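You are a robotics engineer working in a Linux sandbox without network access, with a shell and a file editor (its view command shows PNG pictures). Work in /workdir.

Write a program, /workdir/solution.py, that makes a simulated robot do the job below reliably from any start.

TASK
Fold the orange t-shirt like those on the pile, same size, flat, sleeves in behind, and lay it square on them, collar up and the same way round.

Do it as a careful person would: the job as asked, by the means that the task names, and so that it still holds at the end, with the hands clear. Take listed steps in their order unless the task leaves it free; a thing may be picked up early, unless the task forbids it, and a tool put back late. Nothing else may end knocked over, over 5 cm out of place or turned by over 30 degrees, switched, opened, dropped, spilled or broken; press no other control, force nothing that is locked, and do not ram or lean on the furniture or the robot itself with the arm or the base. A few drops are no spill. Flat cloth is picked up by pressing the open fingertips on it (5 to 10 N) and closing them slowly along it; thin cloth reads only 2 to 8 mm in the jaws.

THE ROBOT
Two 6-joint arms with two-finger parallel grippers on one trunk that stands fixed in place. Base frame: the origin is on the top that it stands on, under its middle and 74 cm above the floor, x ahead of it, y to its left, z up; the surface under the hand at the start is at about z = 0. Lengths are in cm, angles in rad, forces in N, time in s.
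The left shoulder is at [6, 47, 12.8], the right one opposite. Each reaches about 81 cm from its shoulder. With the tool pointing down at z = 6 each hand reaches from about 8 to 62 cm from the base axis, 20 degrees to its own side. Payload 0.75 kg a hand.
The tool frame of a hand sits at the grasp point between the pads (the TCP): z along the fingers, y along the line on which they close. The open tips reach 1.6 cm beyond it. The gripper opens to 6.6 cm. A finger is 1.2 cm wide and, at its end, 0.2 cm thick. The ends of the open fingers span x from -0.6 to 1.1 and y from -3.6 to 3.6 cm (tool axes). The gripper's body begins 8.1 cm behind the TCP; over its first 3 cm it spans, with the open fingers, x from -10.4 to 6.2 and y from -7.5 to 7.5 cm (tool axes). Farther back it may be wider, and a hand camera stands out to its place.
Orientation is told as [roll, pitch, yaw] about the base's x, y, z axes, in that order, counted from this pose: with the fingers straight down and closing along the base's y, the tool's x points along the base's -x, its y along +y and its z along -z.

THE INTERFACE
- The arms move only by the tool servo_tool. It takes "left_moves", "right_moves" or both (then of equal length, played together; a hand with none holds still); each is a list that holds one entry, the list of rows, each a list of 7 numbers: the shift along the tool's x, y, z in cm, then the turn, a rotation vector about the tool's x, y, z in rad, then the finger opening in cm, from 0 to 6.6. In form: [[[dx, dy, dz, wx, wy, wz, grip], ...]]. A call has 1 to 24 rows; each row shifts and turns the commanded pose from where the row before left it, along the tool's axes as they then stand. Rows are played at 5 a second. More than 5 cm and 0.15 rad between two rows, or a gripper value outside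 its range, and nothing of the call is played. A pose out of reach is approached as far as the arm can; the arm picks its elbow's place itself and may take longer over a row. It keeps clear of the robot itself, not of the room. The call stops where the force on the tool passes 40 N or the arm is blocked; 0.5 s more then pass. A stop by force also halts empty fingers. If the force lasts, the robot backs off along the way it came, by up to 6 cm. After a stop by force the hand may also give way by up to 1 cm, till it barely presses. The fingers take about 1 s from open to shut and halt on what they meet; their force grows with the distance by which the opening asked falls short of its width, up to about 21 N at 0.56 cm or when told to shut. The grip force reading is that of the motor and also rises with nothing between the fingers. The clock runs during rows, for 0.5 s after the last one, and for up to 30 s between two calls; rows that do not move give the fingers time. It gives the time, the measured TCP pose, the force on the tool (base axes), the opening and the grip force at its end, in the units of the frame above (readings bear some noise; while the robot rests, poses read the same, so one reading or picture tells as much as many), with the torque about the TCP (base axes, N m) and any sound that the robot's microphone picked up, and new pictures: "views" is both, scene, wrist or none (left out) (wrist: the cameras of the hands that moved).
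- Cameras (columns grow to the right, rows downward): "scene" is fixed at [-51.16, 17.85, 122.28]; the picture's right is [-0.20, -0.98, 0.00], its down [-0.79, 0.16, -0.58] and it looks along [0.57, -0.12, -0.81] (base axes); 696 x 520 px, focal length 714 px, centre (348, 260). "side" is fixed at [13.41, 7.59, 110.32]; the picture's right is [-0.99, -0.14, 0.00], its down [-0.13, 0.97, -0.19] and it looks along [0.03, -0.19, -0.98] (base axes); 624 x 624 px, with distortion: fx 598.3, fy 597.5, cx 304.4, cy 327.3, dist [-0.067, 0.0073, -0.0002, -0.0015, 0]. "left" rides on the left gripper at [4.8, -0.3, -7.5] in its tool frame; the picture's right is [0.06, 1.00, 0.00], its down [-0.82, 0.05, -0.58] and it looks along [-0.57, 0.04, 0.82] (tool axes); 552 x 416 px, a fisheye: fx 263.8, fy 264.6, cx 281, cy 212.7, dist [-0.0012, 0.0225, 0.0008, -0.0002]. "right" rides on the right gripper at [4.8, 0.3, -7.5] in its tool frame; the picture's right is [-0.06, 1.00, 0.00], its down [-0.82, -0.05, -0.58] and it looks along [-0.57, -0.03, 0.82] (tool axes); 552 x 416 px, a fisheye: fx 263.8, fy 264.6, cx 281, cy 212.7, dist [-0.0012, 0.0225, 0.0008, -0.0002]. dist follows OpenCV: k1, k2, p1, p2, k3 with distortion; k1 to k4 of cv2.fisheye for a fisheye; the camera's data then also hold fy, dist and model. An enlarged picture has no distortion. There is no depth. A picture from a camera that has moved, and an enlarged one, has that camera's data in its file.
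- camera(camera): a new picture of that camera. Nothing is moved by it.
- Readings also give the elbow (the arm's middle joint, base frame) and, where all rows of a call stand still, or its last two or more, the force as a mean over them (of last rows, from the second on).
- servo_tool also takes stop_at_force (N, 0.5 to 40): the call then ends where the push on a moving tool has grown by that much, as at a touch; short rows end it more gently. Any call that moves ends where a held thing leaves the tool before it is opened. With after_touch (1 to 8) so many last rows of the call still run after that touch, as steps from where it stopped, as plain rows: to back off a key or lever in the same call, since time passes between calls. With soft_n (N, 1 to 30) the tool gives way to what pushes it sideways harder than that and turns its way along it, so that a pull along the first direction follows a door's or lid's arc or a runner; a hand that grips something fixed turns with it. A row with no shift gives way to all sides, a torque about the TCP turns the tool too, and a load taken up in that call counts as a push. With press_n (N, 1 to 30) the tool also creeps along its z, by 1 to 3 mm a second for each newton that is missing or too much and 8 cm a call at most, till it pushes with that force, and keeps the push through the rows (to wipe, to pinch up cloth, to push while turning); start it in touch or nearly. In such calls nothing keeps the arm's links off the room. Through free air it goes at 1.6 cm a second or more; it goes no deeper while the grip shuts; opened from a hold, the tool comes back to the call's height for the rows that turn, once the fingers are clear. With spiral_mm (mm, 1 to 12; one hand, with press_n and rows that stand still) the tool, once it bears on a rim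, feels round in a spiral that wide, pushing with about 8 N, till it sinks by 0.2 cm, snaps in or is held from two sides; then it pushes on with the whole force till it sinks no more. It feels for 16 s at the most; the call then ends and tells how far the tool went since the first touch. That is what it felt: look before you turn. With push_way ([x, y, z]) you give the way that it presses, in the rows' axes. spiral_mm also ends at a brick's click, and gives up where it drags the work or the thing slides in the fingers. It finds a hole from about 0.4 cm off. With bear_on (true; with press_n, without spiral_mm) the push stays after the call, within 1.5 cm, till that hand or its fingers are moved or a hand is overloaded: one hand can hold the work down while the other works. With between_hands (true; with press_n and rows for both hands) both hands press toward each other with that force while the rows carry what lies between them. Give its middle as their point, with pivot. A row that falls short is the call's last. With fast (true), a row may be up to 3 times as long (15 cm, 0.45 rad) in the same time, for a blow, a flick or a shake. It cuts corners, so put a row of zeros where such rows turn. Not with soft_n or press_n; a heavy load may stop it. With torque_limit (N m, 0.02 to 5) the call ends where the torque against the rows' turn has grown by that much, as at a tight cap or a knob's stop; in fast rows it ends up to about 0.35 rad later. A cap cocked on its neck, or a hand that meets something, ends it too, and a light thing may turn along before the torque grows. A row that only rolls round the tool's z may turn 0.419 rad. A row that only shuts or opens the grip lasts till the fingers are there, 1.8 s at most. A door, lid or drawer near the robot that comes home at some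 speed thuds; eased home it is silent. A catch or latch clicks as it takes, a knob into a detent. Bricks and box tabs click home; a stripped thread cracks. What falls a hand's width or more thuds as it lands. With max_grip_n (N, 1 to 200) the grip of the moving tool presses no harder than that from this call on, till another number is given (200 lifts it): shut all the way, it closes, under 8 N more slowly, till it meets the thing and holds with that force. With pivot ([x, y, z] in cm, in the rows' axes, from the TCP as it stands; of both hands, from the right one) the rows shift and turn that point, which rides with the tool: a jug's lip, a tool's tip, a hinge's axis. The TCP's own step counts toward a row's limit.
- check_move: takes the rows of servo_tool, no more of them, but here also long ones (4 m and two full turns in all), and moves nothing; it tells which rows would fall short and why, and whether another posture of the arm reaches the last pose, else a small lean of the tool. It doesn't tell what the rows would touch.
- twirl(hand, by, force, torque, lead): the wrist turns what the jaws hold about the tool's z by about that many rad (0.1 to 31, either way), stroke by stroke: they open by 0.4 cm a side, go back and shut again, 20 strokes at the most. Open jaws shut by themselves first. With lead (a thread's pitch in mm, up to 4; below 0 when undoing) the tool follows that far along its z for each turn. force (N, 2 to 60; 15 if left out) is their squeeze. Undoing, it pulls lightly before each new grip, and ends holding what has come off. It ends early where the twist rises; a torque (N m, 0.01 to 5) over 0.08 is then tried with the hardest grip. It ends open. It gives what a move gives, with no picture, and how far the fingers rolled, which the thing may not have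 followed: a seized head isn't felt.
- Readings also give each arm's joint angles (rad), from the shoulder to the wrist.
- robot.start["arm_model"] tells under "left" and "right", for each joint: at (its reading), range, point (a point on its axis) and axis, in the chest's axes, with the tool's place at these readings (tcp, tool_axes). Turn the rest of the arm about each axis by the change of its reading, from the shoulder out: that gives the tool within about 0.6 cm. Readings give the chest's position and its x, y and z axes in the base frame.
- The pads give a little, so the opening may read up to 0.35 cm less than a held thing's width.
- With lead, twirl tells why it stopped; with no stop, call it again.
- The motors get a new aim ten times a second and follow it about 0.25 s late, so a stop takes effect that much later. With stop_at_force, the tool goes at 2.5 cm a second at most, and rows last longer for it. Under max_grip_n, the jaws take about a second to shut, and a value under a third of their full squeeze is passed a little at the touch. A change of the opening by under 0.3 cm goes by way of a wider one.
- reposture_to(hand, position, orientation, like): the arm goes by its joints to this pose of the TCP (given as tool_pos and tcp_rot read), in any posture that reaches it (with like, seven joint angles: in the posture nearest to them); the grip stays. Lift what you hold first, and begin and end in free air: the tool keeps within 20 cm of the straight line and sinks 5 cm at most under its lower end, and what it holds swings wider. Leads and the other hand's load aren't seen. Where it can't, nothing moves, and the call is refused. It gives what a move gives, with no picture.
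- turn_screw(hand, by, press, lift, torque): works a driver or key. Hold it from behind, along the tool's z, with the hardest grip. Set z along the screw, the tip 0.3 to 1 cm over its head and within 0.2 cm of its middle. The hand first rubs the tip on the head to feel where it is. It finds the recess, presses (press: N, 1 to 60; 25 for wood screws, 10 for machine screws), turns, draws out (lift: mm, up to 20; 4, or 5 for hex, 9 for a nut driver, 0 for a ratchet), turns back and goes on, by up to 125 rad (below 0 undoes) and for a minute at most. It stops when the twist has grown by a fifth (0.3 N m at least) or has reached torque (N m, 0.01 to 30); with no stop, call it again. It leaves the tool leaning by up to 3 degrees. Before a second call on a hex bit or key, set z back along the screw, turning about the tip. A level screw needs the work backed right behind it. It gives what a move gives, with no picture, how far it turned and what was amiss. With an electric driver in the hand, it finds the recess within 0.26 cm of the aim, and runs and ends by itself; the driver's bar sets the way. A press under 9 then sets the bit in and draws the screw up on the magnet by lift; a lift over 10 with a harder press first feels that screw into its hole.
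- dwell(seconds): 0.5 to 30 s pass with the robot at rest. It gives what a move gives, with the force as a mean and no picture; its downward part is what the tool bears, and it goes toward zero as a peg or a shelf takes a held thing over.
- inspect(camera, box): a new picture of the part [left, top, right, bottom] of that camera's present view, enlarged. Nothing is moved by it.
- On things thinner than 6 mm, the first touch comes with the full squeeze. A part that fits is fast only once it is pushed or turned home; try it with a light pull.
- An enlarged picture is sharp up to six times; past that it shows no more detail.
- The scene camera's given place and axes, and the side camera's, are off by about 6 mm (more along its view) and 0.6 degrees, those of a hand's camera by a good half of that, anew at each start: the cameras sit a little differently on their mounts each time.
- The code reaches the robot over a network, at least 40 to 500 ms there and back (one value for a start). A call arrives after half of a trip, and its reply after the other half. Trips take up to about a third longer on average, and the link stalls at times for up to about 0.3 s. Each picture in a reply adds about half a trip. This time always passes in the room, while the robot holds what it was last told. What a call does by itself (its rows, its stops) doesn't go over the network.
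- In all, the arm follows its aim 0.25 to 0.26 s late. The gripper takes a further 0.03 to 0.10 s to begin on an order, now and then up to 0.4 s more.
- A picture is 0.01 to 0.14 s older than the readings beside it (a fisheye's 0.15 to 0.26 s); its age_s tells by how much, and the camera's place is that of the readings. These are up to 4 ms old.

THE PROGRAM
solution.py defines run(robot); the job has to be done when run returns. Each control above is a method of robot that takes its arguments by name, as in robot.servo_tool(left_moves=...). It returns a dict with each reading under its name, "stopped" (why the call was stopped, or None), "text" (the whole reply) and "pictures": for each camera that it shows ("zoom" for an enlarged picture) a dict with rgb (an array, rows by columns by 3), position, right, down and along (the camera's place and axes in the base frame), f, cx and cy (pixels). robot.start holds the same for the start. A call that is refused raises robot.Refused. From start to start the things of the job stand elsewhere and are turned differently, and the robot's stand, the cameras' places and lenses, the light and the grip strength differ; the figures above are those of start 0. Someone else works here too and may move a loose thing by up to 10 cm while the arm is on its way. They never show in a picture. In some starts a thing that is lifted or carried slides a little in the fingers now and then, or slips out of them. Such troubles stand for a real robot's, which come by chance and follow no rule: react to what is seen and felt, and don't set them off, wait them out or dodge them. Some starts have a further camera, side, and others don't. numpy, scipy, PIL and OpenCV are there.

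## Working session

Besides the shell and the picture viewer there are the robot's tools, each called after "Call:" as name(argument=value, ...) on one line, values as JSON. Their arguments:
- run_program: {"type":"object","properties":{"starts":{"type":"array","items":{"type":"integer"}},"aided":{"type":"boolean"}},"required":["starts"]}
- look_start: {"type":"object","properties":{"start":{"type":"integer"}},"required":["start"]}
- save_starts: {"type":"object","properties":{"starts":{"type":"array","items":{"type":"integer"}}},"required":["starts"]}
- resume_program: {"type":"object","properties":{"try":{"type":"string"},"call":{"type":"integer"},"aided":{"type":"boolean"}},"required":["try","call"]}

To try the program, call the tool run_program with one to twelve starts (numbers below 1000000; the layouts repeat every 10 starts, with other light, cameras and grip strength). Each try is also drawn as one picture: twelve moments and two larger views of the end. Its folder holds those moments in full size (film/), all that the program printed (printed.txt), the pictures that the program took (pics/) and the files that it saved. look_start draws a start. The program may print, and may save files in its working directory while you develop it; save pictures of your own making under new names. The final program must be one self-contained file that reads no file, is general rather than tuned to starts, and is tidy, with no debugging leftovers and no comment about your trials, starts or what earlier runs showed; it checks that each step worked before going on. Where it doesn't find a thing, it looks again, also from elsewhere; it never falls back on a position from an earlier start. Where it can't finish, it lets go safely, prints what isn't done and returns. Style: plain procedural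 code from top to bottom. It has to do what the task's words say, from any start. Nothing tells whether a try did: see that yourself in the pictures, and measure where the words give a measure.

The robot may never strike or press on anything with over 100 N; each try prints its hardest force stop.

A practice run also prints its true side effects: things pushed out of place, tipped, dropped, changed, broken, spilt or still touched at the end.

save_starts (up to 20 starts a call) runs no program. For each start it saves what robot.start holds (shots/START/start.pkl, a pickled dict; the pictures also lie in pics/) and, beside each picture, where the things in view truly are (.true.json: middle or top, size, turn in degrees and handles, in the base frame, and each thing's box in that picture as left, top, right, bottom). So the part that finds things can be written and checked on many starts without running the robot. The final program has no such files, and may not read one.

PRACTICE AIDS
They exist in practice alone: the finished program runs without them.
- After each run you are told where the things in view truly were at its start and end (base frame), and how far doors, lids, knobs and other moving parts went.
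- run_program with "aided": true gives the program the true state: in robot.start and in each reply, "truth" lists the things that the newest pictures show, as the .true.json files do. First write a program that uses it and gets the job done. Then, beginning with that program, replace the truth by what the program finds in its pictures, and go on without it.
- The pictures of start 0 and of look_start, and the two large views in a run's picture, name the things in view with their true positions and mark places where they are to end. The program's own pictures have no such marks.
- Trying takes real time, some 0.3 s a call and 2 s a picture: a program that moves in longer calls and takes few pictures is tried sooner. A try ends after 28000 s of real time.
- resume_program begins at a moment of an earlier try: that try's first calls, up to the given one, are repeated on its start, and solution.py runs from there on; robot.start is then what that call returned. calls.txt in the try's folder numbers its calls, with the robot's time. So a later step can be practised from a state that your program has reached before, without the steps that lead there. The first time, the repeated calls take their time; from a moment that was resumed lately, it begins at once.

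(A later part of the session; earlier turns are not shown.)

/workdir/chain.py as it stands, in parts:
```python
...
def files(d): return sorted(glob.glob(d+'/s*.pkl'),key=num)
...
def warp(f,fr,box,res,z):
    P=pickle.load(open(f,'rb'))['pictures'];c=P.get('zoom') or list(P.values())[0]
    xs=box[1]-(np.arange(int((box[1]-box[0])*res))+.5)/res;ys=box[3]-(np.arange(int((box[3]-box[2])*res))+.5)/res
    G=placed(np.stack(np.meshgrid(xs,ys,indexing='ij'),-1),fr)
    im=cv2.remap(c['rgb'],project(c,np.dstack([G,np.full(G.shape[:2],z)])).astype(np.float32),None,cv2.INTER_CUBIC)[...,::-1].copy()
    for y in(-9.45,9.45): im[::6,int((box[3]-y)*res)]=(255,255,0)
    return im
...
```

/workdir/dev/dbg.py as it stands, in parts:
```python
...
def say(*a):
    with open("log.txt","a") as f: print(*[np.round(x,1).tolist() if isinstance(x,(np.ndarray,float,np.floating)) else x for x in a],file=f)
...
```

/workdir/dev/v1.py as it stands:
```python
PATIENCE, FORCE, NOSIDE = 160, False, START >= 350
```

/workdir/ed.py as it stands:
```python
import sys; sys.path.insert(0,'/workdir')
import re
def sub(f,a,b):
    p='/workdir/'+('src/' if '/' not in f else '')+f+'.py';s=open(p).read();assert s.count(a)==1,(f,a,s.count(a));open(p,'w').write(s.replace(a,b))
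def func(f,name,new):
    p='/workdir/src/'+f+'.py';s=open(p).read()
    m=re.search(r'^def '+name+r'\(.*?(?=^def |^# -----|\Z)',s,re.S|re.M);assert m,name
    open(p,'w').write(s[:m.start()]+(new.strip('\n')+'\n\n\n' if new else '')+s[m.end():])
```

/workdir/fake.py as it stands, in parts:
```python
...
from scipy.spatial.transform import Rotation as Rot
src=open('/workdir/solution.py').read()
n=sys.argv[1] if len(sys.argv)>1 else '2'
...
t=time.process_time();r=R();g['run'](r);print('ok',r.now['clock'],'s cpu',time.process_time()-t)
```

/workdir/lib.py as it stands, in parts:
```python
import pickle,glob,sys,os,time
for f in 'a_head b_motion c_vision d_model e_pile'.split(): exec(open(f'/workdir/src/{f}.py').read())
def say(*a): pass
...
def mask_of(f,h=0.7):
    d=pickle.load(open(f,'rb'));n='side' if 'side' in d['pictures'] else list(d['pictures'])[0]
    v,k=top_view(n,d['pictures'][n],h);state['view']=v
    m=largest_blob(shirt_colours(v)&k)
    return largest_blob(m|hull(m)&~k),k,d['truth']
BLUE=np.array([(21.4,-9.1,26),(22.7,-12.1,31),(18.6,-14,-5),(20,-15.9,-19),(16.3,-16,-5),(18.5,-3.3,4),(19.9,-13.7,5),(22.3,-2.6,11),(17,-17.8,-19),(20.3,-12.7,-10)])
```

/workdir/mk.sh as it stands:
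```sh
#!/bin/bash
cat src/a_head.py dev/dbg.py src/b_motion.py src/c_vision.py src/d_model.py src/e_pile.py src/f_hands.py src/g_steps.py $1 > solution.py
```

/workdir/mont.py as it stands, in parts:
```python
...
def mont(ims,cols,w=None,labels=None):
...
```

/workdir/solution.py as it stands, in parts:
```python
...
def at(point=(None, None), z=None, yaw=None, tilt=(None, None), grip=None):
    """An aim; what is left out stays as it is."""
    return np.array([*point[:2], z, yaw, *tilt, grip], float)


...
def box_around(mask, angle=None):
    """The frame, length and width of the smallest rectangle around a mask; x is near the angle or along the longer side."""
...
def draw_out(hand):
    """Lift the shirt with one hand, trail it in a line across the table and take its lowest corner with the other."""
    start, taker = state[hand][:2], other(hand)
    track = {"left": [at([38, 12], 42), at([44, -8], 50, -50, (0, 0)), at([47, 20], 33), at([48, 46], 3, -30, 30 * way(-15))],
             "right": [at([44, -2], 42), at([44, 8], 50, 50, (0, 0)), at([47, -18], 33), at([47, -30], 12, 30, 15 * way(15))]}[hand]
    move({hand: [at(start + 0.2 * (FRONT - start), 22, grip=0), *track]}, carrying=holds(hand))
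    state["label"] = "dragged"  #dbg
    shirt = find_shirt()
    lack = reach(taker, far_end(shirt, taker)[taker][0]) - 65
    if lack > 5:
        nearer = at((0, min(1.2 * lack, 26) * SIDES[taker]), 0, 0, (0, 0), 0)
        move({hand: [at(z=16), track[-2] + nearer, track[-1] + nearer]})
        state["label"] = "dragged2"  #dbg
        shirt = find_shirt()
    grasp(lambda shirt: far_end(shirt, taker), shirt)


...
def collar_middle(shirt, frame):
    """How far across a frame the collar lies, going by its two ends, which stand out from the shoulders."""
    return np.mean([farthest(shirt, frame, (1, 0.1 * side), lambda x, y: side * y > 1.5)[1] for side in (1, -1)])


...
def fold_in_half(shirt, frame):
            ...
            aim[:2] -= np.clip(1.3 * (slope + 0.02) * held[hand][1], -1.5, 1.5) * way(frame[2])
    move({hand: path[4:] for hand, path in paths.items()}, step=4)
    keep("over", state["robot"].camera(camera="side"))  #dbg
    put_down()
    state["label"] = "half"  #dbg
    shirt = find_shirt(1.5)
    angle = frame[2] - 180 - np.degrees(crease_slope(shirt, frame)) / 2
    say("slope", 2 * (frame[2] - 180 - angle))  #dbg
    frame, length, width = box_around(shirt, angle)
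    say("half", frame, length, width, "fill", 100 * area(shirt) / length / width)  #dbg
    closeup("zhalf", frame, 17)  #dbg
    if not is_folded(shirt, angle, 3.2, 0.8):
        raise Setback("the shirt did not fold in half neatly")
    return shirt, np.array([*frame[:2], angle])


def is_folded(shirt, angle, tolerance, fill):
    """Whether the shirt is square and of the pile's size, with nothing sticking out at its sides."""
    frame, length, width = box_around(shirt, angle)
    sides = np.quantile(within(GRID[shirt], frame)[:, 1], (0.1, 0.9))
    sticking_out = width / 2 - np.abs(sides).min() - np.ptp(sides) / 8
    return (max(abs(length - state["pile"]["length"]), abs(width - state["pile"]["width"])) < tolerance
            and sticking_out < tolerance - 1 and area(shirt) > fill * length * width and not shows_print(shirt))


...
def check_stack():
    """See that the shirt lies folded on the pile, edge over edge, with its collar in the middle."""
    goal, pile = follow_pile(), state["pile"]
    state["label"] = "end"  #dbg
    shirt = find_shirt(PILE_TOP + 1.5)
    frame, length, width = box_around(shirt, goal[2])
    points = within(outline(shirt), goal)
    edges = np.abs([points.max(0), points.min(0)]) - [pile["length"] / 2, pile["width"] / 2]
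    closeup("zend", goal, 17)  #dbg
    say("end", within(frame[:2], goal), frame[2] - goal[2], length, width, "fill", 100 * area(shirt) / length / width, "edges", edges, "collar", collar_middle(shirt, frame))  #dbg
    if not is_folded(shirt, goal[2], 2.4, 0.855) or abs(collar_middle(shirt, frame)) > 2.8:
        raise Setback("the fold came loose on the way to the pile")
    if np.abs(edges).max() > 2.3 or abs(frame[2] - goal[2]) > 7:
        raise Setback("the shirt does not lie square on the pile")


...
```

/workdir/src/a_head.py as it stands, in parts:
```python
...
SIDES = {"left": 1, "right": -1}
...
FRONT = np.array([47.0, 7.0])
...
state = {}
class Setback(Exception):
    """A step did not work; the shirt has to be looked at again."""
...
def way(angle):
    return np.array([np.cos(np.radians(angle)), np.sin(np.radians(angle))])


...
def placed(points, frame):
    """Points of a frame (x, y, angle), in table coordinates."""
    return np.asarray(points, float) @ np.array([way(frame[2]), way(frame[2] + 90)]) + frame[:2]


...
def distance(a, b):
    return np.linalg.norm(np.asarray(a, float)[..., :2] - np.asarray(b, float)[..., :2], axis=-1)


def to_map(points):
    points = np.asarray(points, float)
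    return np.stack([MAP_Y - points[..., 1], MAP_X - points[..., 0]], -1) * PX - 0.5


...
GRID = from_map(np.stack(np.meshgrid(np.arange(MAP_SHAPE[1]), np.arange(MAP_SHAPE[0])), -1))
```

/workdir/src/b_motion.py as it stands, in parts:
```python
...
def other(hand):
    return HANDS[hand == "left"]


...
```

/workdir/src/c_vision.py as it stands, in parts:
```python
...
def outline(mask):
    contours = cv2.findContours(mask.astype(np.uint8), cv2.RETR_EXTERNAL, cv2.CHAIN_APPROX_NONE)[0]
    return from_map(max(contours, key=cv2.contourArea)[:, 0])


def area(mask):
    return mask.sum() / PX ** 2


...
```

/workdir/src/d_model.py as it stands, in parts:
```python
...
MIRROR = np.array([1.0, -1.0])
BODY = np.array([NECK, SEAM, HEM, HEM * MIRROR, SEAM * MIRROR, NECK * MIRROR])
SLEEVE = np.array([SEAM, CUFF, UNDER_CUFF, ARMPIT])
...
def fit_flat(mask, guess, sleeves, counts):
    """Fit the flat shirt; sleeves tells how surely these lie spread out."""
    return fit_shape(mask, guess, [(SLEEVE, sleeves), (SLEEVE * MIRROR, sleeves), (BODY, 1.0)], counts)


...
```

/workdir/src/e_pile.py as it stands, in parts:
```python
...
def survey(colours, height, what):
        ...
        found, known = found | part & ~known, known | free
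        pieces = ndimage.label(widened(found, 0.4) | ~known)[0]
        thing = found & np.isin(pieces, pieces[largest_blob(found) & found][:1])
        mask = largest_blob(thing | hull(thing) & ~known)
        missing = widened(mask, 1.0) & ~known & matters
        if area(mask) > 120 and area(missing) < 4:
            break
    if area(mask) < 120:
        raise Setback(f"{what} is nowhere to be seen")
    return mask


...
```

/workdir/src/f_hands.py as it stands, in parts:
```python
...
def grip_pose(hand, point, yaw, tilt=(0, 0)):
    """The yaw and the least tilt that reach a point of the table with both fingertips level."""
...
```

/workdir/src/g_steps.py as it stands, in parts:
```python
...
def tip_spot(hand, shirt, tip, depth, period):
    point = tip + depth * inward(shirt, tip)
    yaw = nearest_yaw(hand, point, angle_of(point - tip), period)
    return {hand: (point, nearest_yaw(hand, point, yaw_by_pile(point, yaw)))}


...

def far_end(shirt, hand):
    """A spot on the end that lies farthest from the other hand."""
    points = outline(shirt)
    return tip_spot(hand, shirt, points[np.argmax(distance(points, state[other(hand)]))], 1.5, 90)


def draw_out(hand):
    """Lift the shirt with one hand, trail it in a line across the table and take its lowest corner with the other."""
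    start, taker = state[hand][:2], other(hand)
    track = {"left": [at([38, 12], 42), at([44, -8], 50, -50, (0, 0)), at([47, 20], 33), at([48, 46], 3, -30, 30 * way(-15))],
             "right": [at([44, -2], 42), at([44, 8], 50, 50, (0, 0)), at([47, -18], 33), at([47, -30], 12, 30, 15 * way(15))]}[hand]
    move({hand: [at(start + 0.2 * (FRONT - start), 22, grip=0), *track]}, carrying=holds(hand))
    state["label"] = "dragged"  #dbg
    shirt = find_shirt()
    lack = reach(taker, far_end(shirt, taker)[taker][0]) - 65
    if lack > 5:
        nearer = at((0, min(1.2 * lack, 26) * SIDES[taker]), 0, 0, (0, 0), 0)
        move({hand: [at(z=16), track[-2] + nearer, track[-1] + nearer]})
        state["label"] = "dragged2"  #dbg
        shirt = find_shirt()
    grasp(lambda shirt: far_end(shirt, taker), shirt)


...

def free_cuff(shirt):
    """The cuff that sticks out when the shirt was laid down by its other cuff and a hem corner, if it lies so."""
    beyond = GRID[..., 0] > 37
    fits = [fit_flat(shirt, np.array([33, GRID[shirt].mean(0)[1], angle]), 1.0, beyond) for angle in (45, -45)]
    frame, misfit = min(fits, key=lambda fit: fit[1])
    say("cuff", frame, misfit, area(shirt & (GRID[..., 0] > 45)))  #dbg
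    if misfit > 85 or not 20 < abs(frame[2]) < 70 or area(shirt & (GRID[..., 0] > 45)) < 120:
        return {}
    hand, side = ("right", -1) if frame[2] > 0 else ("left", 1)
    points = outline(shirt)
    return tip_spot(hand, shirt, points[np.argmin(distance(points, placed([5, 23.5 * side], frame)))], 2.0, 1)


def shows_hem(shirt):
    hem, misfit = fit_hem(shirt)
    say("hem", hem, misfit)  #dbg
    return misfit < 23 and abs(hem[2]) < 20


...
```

View /workdir/v/a.png

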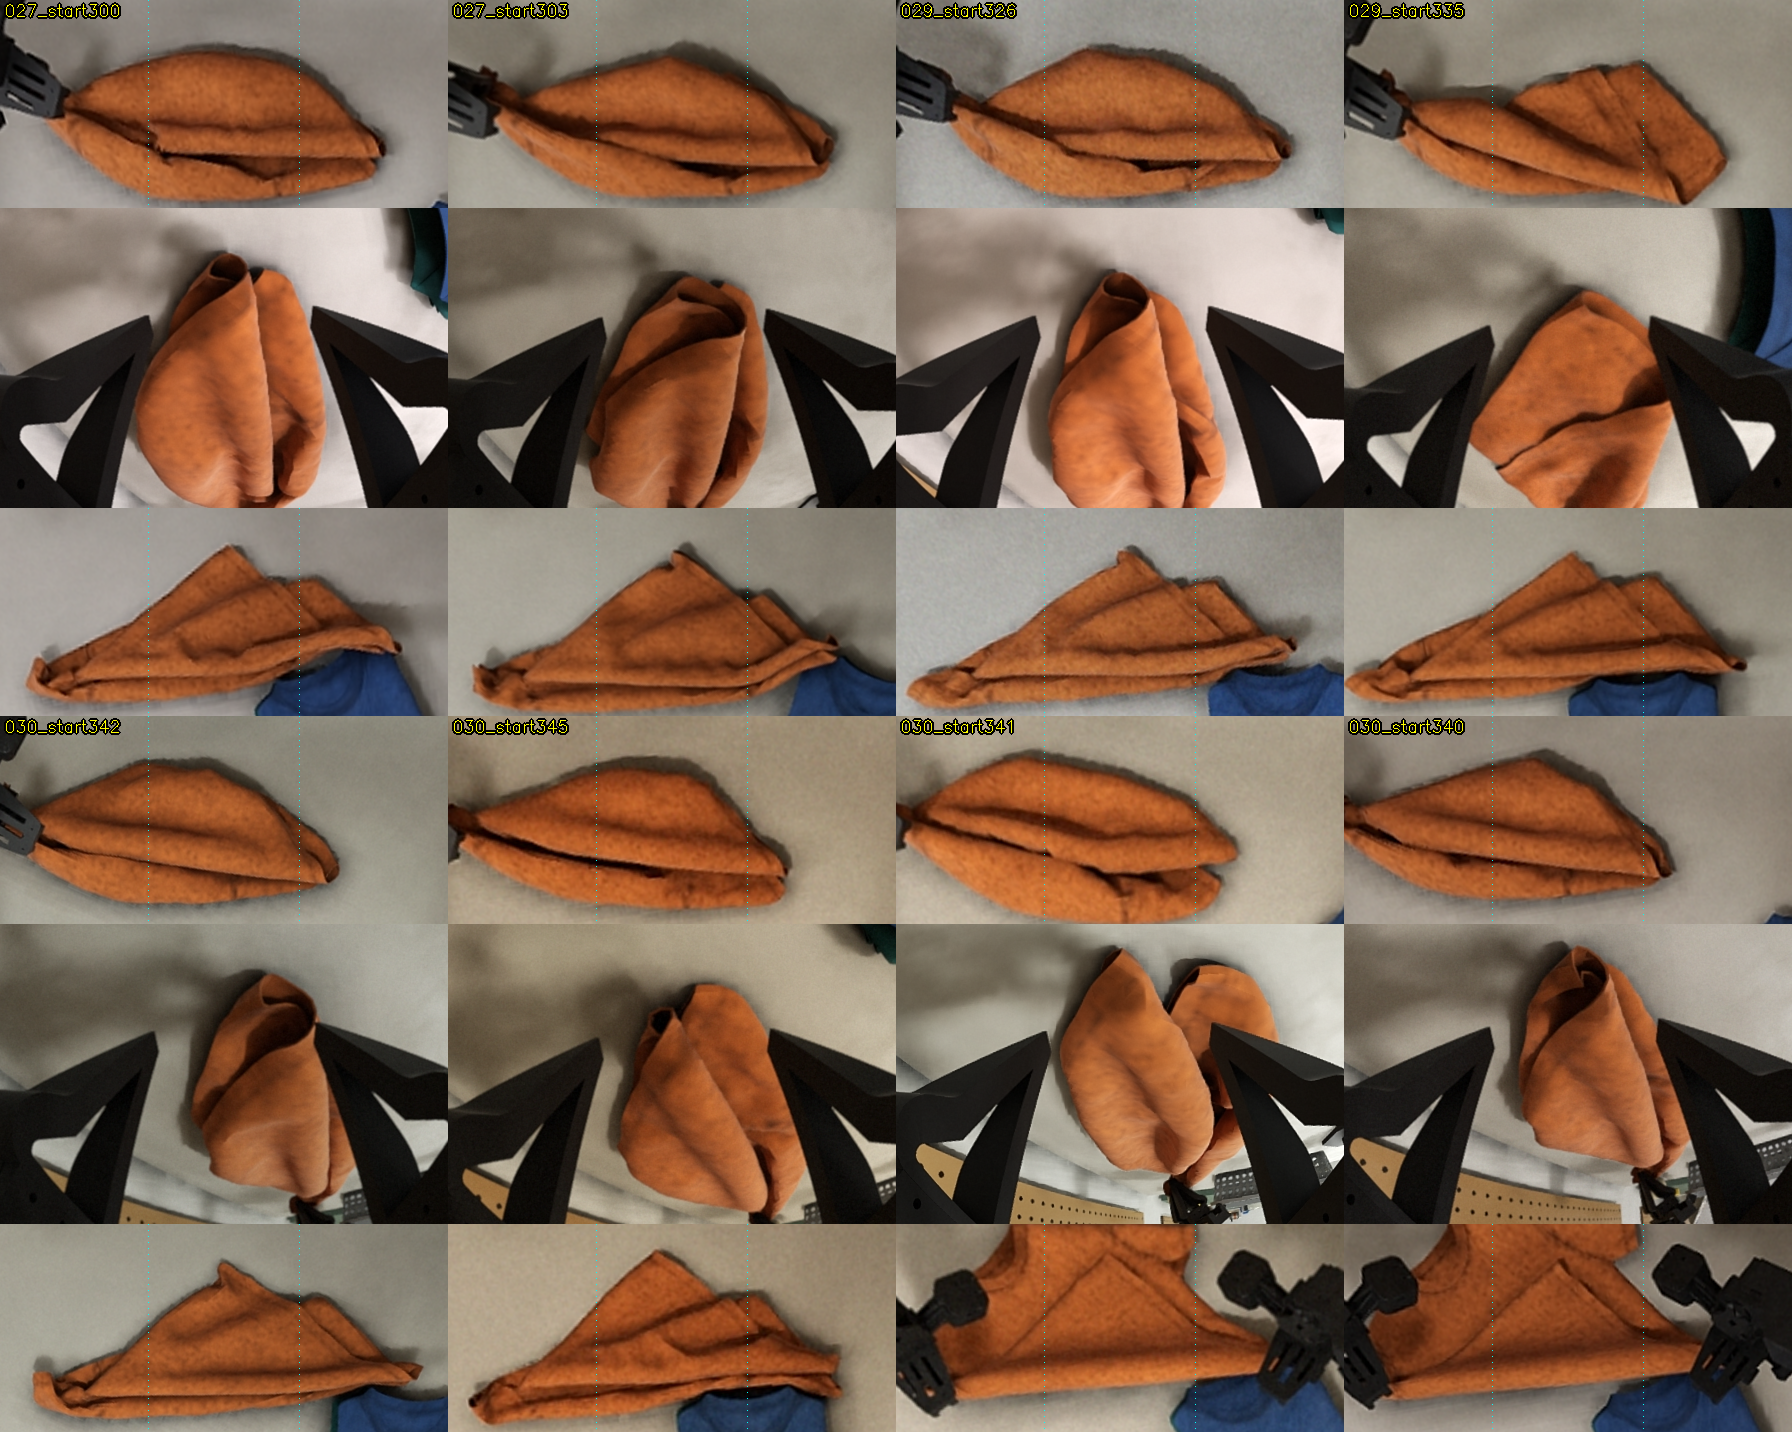

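```bash
cd /workdir; cat > cf.py <<'E'
from chain import *
ims=[];Ls=[]
for d in sorted(glob.glob('runs/027_start*')+glob.glob('runs/029_start*')+glob.glob('runs/030_start*')):
    F=files(d);D=[f for f in F if 'diag' in f]
    for i,f in enumerate(D):
        if i==0 and not d[-3:] in('351','355','356','359','341','307','322'): continue
        m,k,_=mask_of(f);v=state['view'][...,::-1].copy()
        beyond=(GRID[...,0]>37)&k
        fits=[fit_flat(m,np.array([33,GRID[m&k].mean(0)[1],a]),1.0,beyond) for a in(45,-45)]
        fr,mis=min(fits,key=lambda x:x[1])
        for p in(BODY,SLEEVE,SLEEVE*MIRROR): cv2.polylines(v,[to_map(placed(p,fr)).astype(np.int32)],True,(0,255,0),1)
        ims.append(cv2.resize(v[:190,120:420],None,fx=.62,fy=.62,interpolation=cv2.INTER_AREA));Ls.append('%s %.0f a%.0f A%.0f'%(d[-3:],mis,fr[2],area(m&k&(GRID[...,0]>45))))
cv2.imwrite('v/a.png',mont(ims,10,None,Ls))
E
python3 cf.py
```

```text
(no output)
```

View /workdir/v/a.png

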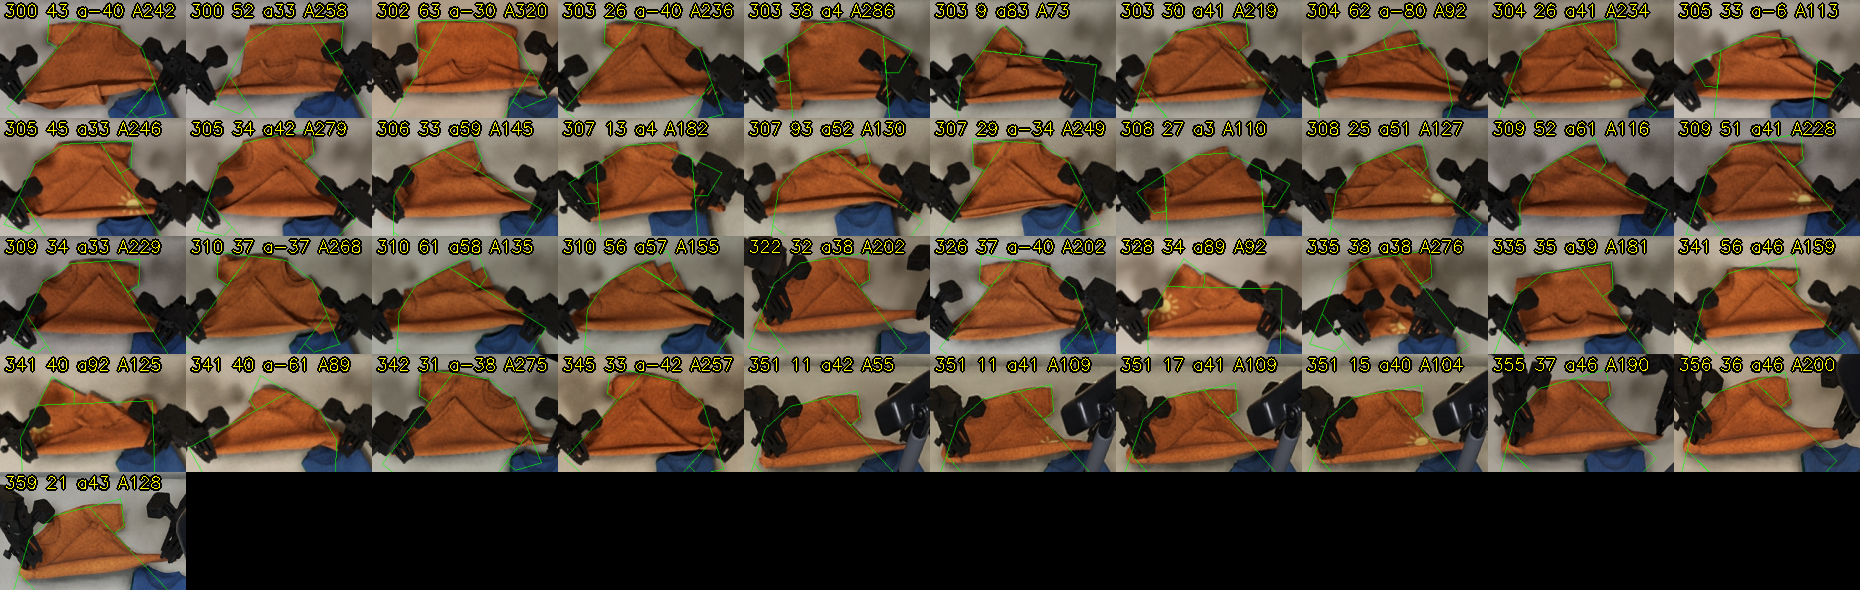

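```bash
cd /workdir; python - <<'E'
from ed import *
func('g_steps','free_cuff','''
def free_cuff(shirt):
    """The cuff that sticks out when the shirt was laid down by its other cuff and a hem corner, if it lies so."""
    counts = (GRID[..., 0] > 37) * np.where(state["known"], 1.0, 0.15)
    fits = [fit_flat(shirt, np.array([x, FRONT[1], angle]), 1.0, counts) for x in (27, 33) for angle in (45, -45)]
    fits = [(frame, misfit) for frame, misfit in fits if 25 < abs(frame[2]) < 60 and misfit < 70]
    say("cuff", *[x for fit in fits for x in fit], area(shirt & (GRID[..., 0] > 45)))  #dbg
    if not fits or area(shirt & (GRID[..., 0] > 45)) < 50:
        return {}
    frame, _ = min(fits, key=lambda fit: fit[1])
    hand = "right" if frame[2] > 0 else "left"
    points = outline(shirt)
    return tip_spot(hand, shirt, points[np.argmin(distance(points, placed([5, 23.5 * SIDES[hand]], frame)))], 2.0, 1)
''')
sub('e_pile','''        raise Setback(f"{what} is nowhere to be seen")
''','''        raise Setback(f"{what} is nowhere to be seen")
    state["known"] = known
''')
func('g_steps','far_end','''
def far_end(shirt, hand):
    """A spot on the end that lies farthest from the other hand, a little to one side so as to miss a corner that lies next to it."""
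    points = outline(shirt)
    return tip_spot(hand, shirt, points[np.argmax(distance(points, state[other(hand)]))] + (1.2, 0), 1.5, 90)
''')
sub('g_steps','''far_end(shirt, taker), shirt)''','''far_end(shirt, taker), shirt, gap=3.3)''')
E
cat > cf.py <<'E'
from chain import *
ims=[];Ls=[]
for d in sorted(glob.glob('runs/019_start*')+glob.glob('runs/027_start*')+glob.glob('runs/029_start*')+glob.glob('runs/030_start*')):
    F=files(d);D=[f for f in F if 'diag' in f]
    state['pile']=dict(frame=BLUE[int(d[-1])],length=22.9,width=18.9)
    for i,f in enumerate(D[:1] if '019_' in d else D):
        m,k,_=mask_of(f);v=state['view'][...,::-1].copy();state['known']=k
        hem=shows_hem(m)
        for h,(p,yaw) in ({} if hem else free_cuff(m)).items(): cv2.line(v,*[to_map(p+t*way(yaw+90)).astype(int).tolist() for t in(2,-2)],(0,255,0) if h=='left' else (255,0,0),4)
        ims.append(cv2.resize(v[:190,120:420],None,fx=.55,fy=.55,interpolation=cv2.INTER_AREA));Ls.append(d[-3:]+' hem'*int(hem))
cv2.imwrite('v/a.png',mont(ims,11,None,Ls))
ims=[];Ls=[]
for d in sorted(glob.glob('runs/027_start*')+glob.glob('runs/029_start*')+glob.glob('runs/030_start*')):
    F=files(d);f=next(f for f in F if 'dragged' in f);m,k,_=mask_of(f);v=state['view'][...,::-1].copy()
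    state['pile']=dict(frame=BLUE[int(d[-1])],length=22.9,width=18.9);state['left']=np.array([48,42.])
    (p,yaw),=far_end(m,'right').values();yaw,_=grip_pose('right',p,yaw)
    (q,yq,*_),=pickle.load(open(next(g for g in F[F.index(f):] if 'hover' in g),'rb'))['spots'].values();yq,_=grip_pose('right',q,yq)
    im=warp(f,np.array([*q,0]),(-6,6,-4,8),12,.7);P=lambda x:[int((8-(x-q)[1])*12),int((6-(x-q)[0])*12)]
    for t in(1,-1): cv2.circle(im,P(q+2*t*way(yq+90)),3,(255,0,0),-1);cv2.circle(im,P(p+1.65*t*way(yaw+90)),3,(0,255,0),-1)
    ims.append(im);Ls.append(d[-3:])
cv2.imwrite('v/b.png',mont(ims,12,None,Ls))
E
sed -i 's/    for y in(-9.45,9.45): im/    for y in [y for y in(-9.45,9.45) if box[2]<y<box[3]]: im/' chain.py; python3 cf.py
```

```text
(no output)
```

View /workdir/v/a.png

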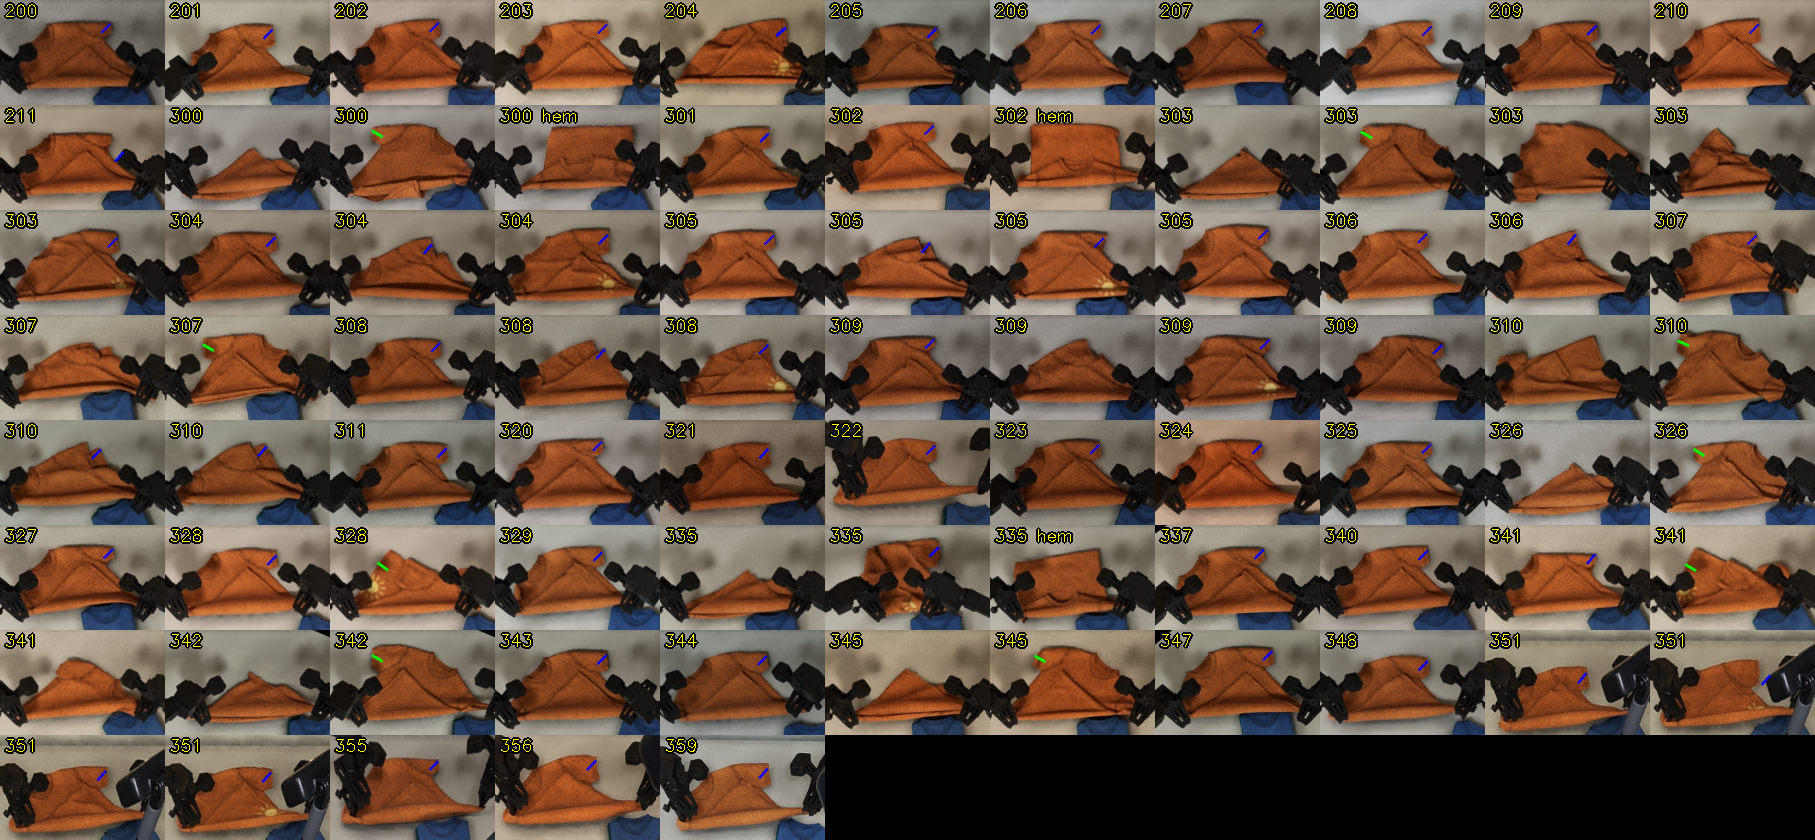

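View /workdir/v/b.png

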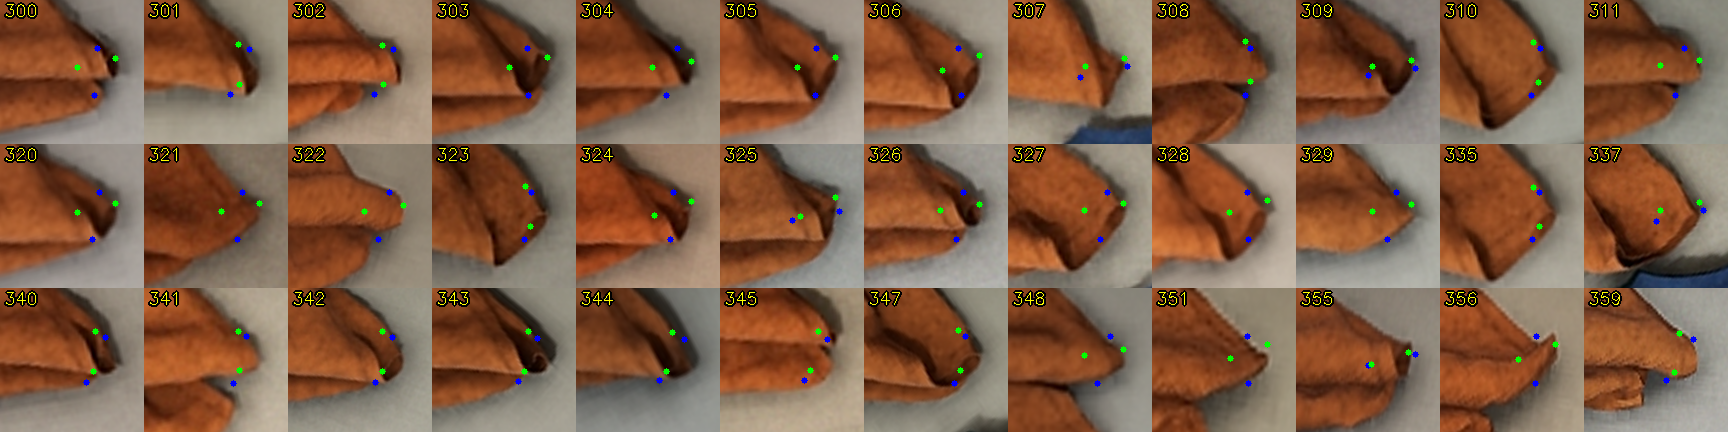

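```bash
cd /workdir; python - <<'E'
from ed import *
sub('g_steps','''    points = outline(shirt)
    return tip_spot(hand, shirt, points[np.argmin(distance(points, placed([5, 23.5 * SIDES[hand]], frame)))], 2.0, 1)''','''    points = outline(seen)
    points = points[points[:, 0] > points[:, 0].max() - 8]
    return tip_spot(hand, seen, points[np.argmin(distance(points, placed([5, 23.5 * SIDES[hand]], frame)))], 2.0, 1)''')
sub('g_steps','''    counts = (GRID[..., 0] > 37) * np.where(state["known"], 1.0, 0.15)
''','''    seen, counts = shirt & state["known"], (GRID[..., 0] > 37) * np.where(state["known"], 1.0, 0.15)
''')
sub('g_steps','if not fits or area(shirt & (GRID[..., 0] > 45)) < 50','if not fits or area(seen & (GRID[..., 0] > 45)) < 45')
sub('g_steps','at([47, 20], 33), at([48, 46], 3','at([47, 18], 33), at([48, 42], 3')
sub('g_steps','min(1.2 * lack, 26)','min(1.2 * lack, 24)')
sub('g_steps','sticking_out < tolerance - 1','sticking_out < 0.6 * tolerance')
sub('g_steps','is_folded(shirt, angle, 3.2, 0.8)','is_folded(shirt, angle, 3.5, 0.79)')
sub('g_steps','is_folded(shirt, goal[2], 2.4, 0.855) or abs(collar_middle(shirt, frame)) > 2.8','is_folded(shirt, goal[2], 2.1, 0.86) or abs(collar_middle(shirt, frame)) > 2.3')
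sub('g_steps','np.abs(edges).max() > 2.3','np.abs(edges).max() > 2.1')
sub('g_steps','''    frame, length, width = box_around(shirt, goal[2])
''','''    frame = box_around(shirt, goal[2])[0]
    _, length, width = box_around(shirt, goal[2])  #dbg
''')
sub('g_steps','''    frame, length, width = box_around(shirt, angle)
    say("half"''','''    frame, length, width = box_around(shirt, angle)  #dbg
    say("half"''')
sub('g_steps','return shirt, np.array([*frame[:2], angle])','return shirt, np.array([*box_around(shirt, angle)[0][:2], angle])')
E
cat > final.sh <<'E'
#!/bin/bash
python3 - <<'P'
import re
s='\n\n\n'.join(open(f'/workdir/src/{f}.py').read().strip('\n') for f in 'a_head b_motion c_vision d_model e_pile f_hands g_steps'.split())
s='\n'.join(l for l in s.split('\n') if not l.endswith('#dbg'))+'\n'
open('/workdir/solution.py','w').write(re.sub(r'\n{4,}','\n\n\n',s))
P
E
chmod +x final.sh; ./mk.sh dev/v1.py; python3 fake.py 3; python3 fake.py 5; python3 cf.py; ./final.sh; python3 -m pyflakes solution.py 2>&1 | head; python3 - <<'E'
import ast,re,builtins
s=open('/workdir/solution.py').read();t=ast.parse(s)
top=set()
for n in t.body:
    if isinstance(n,(ast.FunctionDef,ast.ClassDef)): top.add(n.name)
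    elif isinstance(n,(ast.Import,ast.ImportFrom)): top|={a.asname or a.name for a in n.names}
    else: top|={x.id for x in ast.walk(n) if isinstance(x,ast.Name) and isinstance(x.ctx,ast.Store)}
loads={x.id for x in ast.walk(t) if isinstance(x,ast.Name) and isinstance(x.ctx,ast.Load)}
print('unused',top-loads)
for n in t.body:
    if isinstance(n,ast.FunctionDef):
        st={x.id for x in ast.walk(n) if isinstance(x,ast.Name) and isinstance(x.ctx,ast.Store)}|{a.arg for a in ast.walk(n) if isinstance(a,ast.arg)}|{x.name for x in ast.walk(n) if isinstance(x,(ast.FunctionDef,ast.ExceptHandler)) and x is not n and x.name}
        ld={x.id for x in ast.walk(n) if isinstance(x,ast.Name) and isinstance(x.ctx,ast.Load)}
        if st-ld or ld-st-top-set(dir(builtins)): print(n.name,'unused',st-ld,'undefined',ld-st-top-set(dir(builtins)))
print(len(s.split('\n')),[ (i+1,len(l)) for i,l in enumerate(s.split('\n')) if len(l)>135])
E
```

```text
The orange shirt lies folded on the pile.
ok 185.2 s cpu 4.423869918
The orange shirt lies folded on the pile.
ok 195.8 s cpu 4.497042442
python3.13: No module named pyflakes
unused {'run'}
move unused {'_'} undefined set()
fit_shape unused {'_'} undefined set()
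side_edge unused {'y'} undefined set()
top_edge unused {'x'} undefined set()
survey unused {'_'} undefined set()
hover unused {'_'} undefined set()
pinch unused {'_'} undefined set()
free_cuff unused {'_'} undefined set()
shake_out unused {'_'} undefined set()
hem_corners unused {'_'} undefined set()
fold_near_side unused {'misfit'} undefined set()
collar_middle unused {'x'} undefined set()
fold_in_half unused {'_'} undefined set()
crease_spots unused {'x'} undefined set()
lay_on_pile unused {'_'} undefined set()
1113 [(512, 136), (564, 137), (586, 140), (595, 149), (628, 176), (781, 149), (847, 138), (918, 142), (924, 136), (977, 137)]
```

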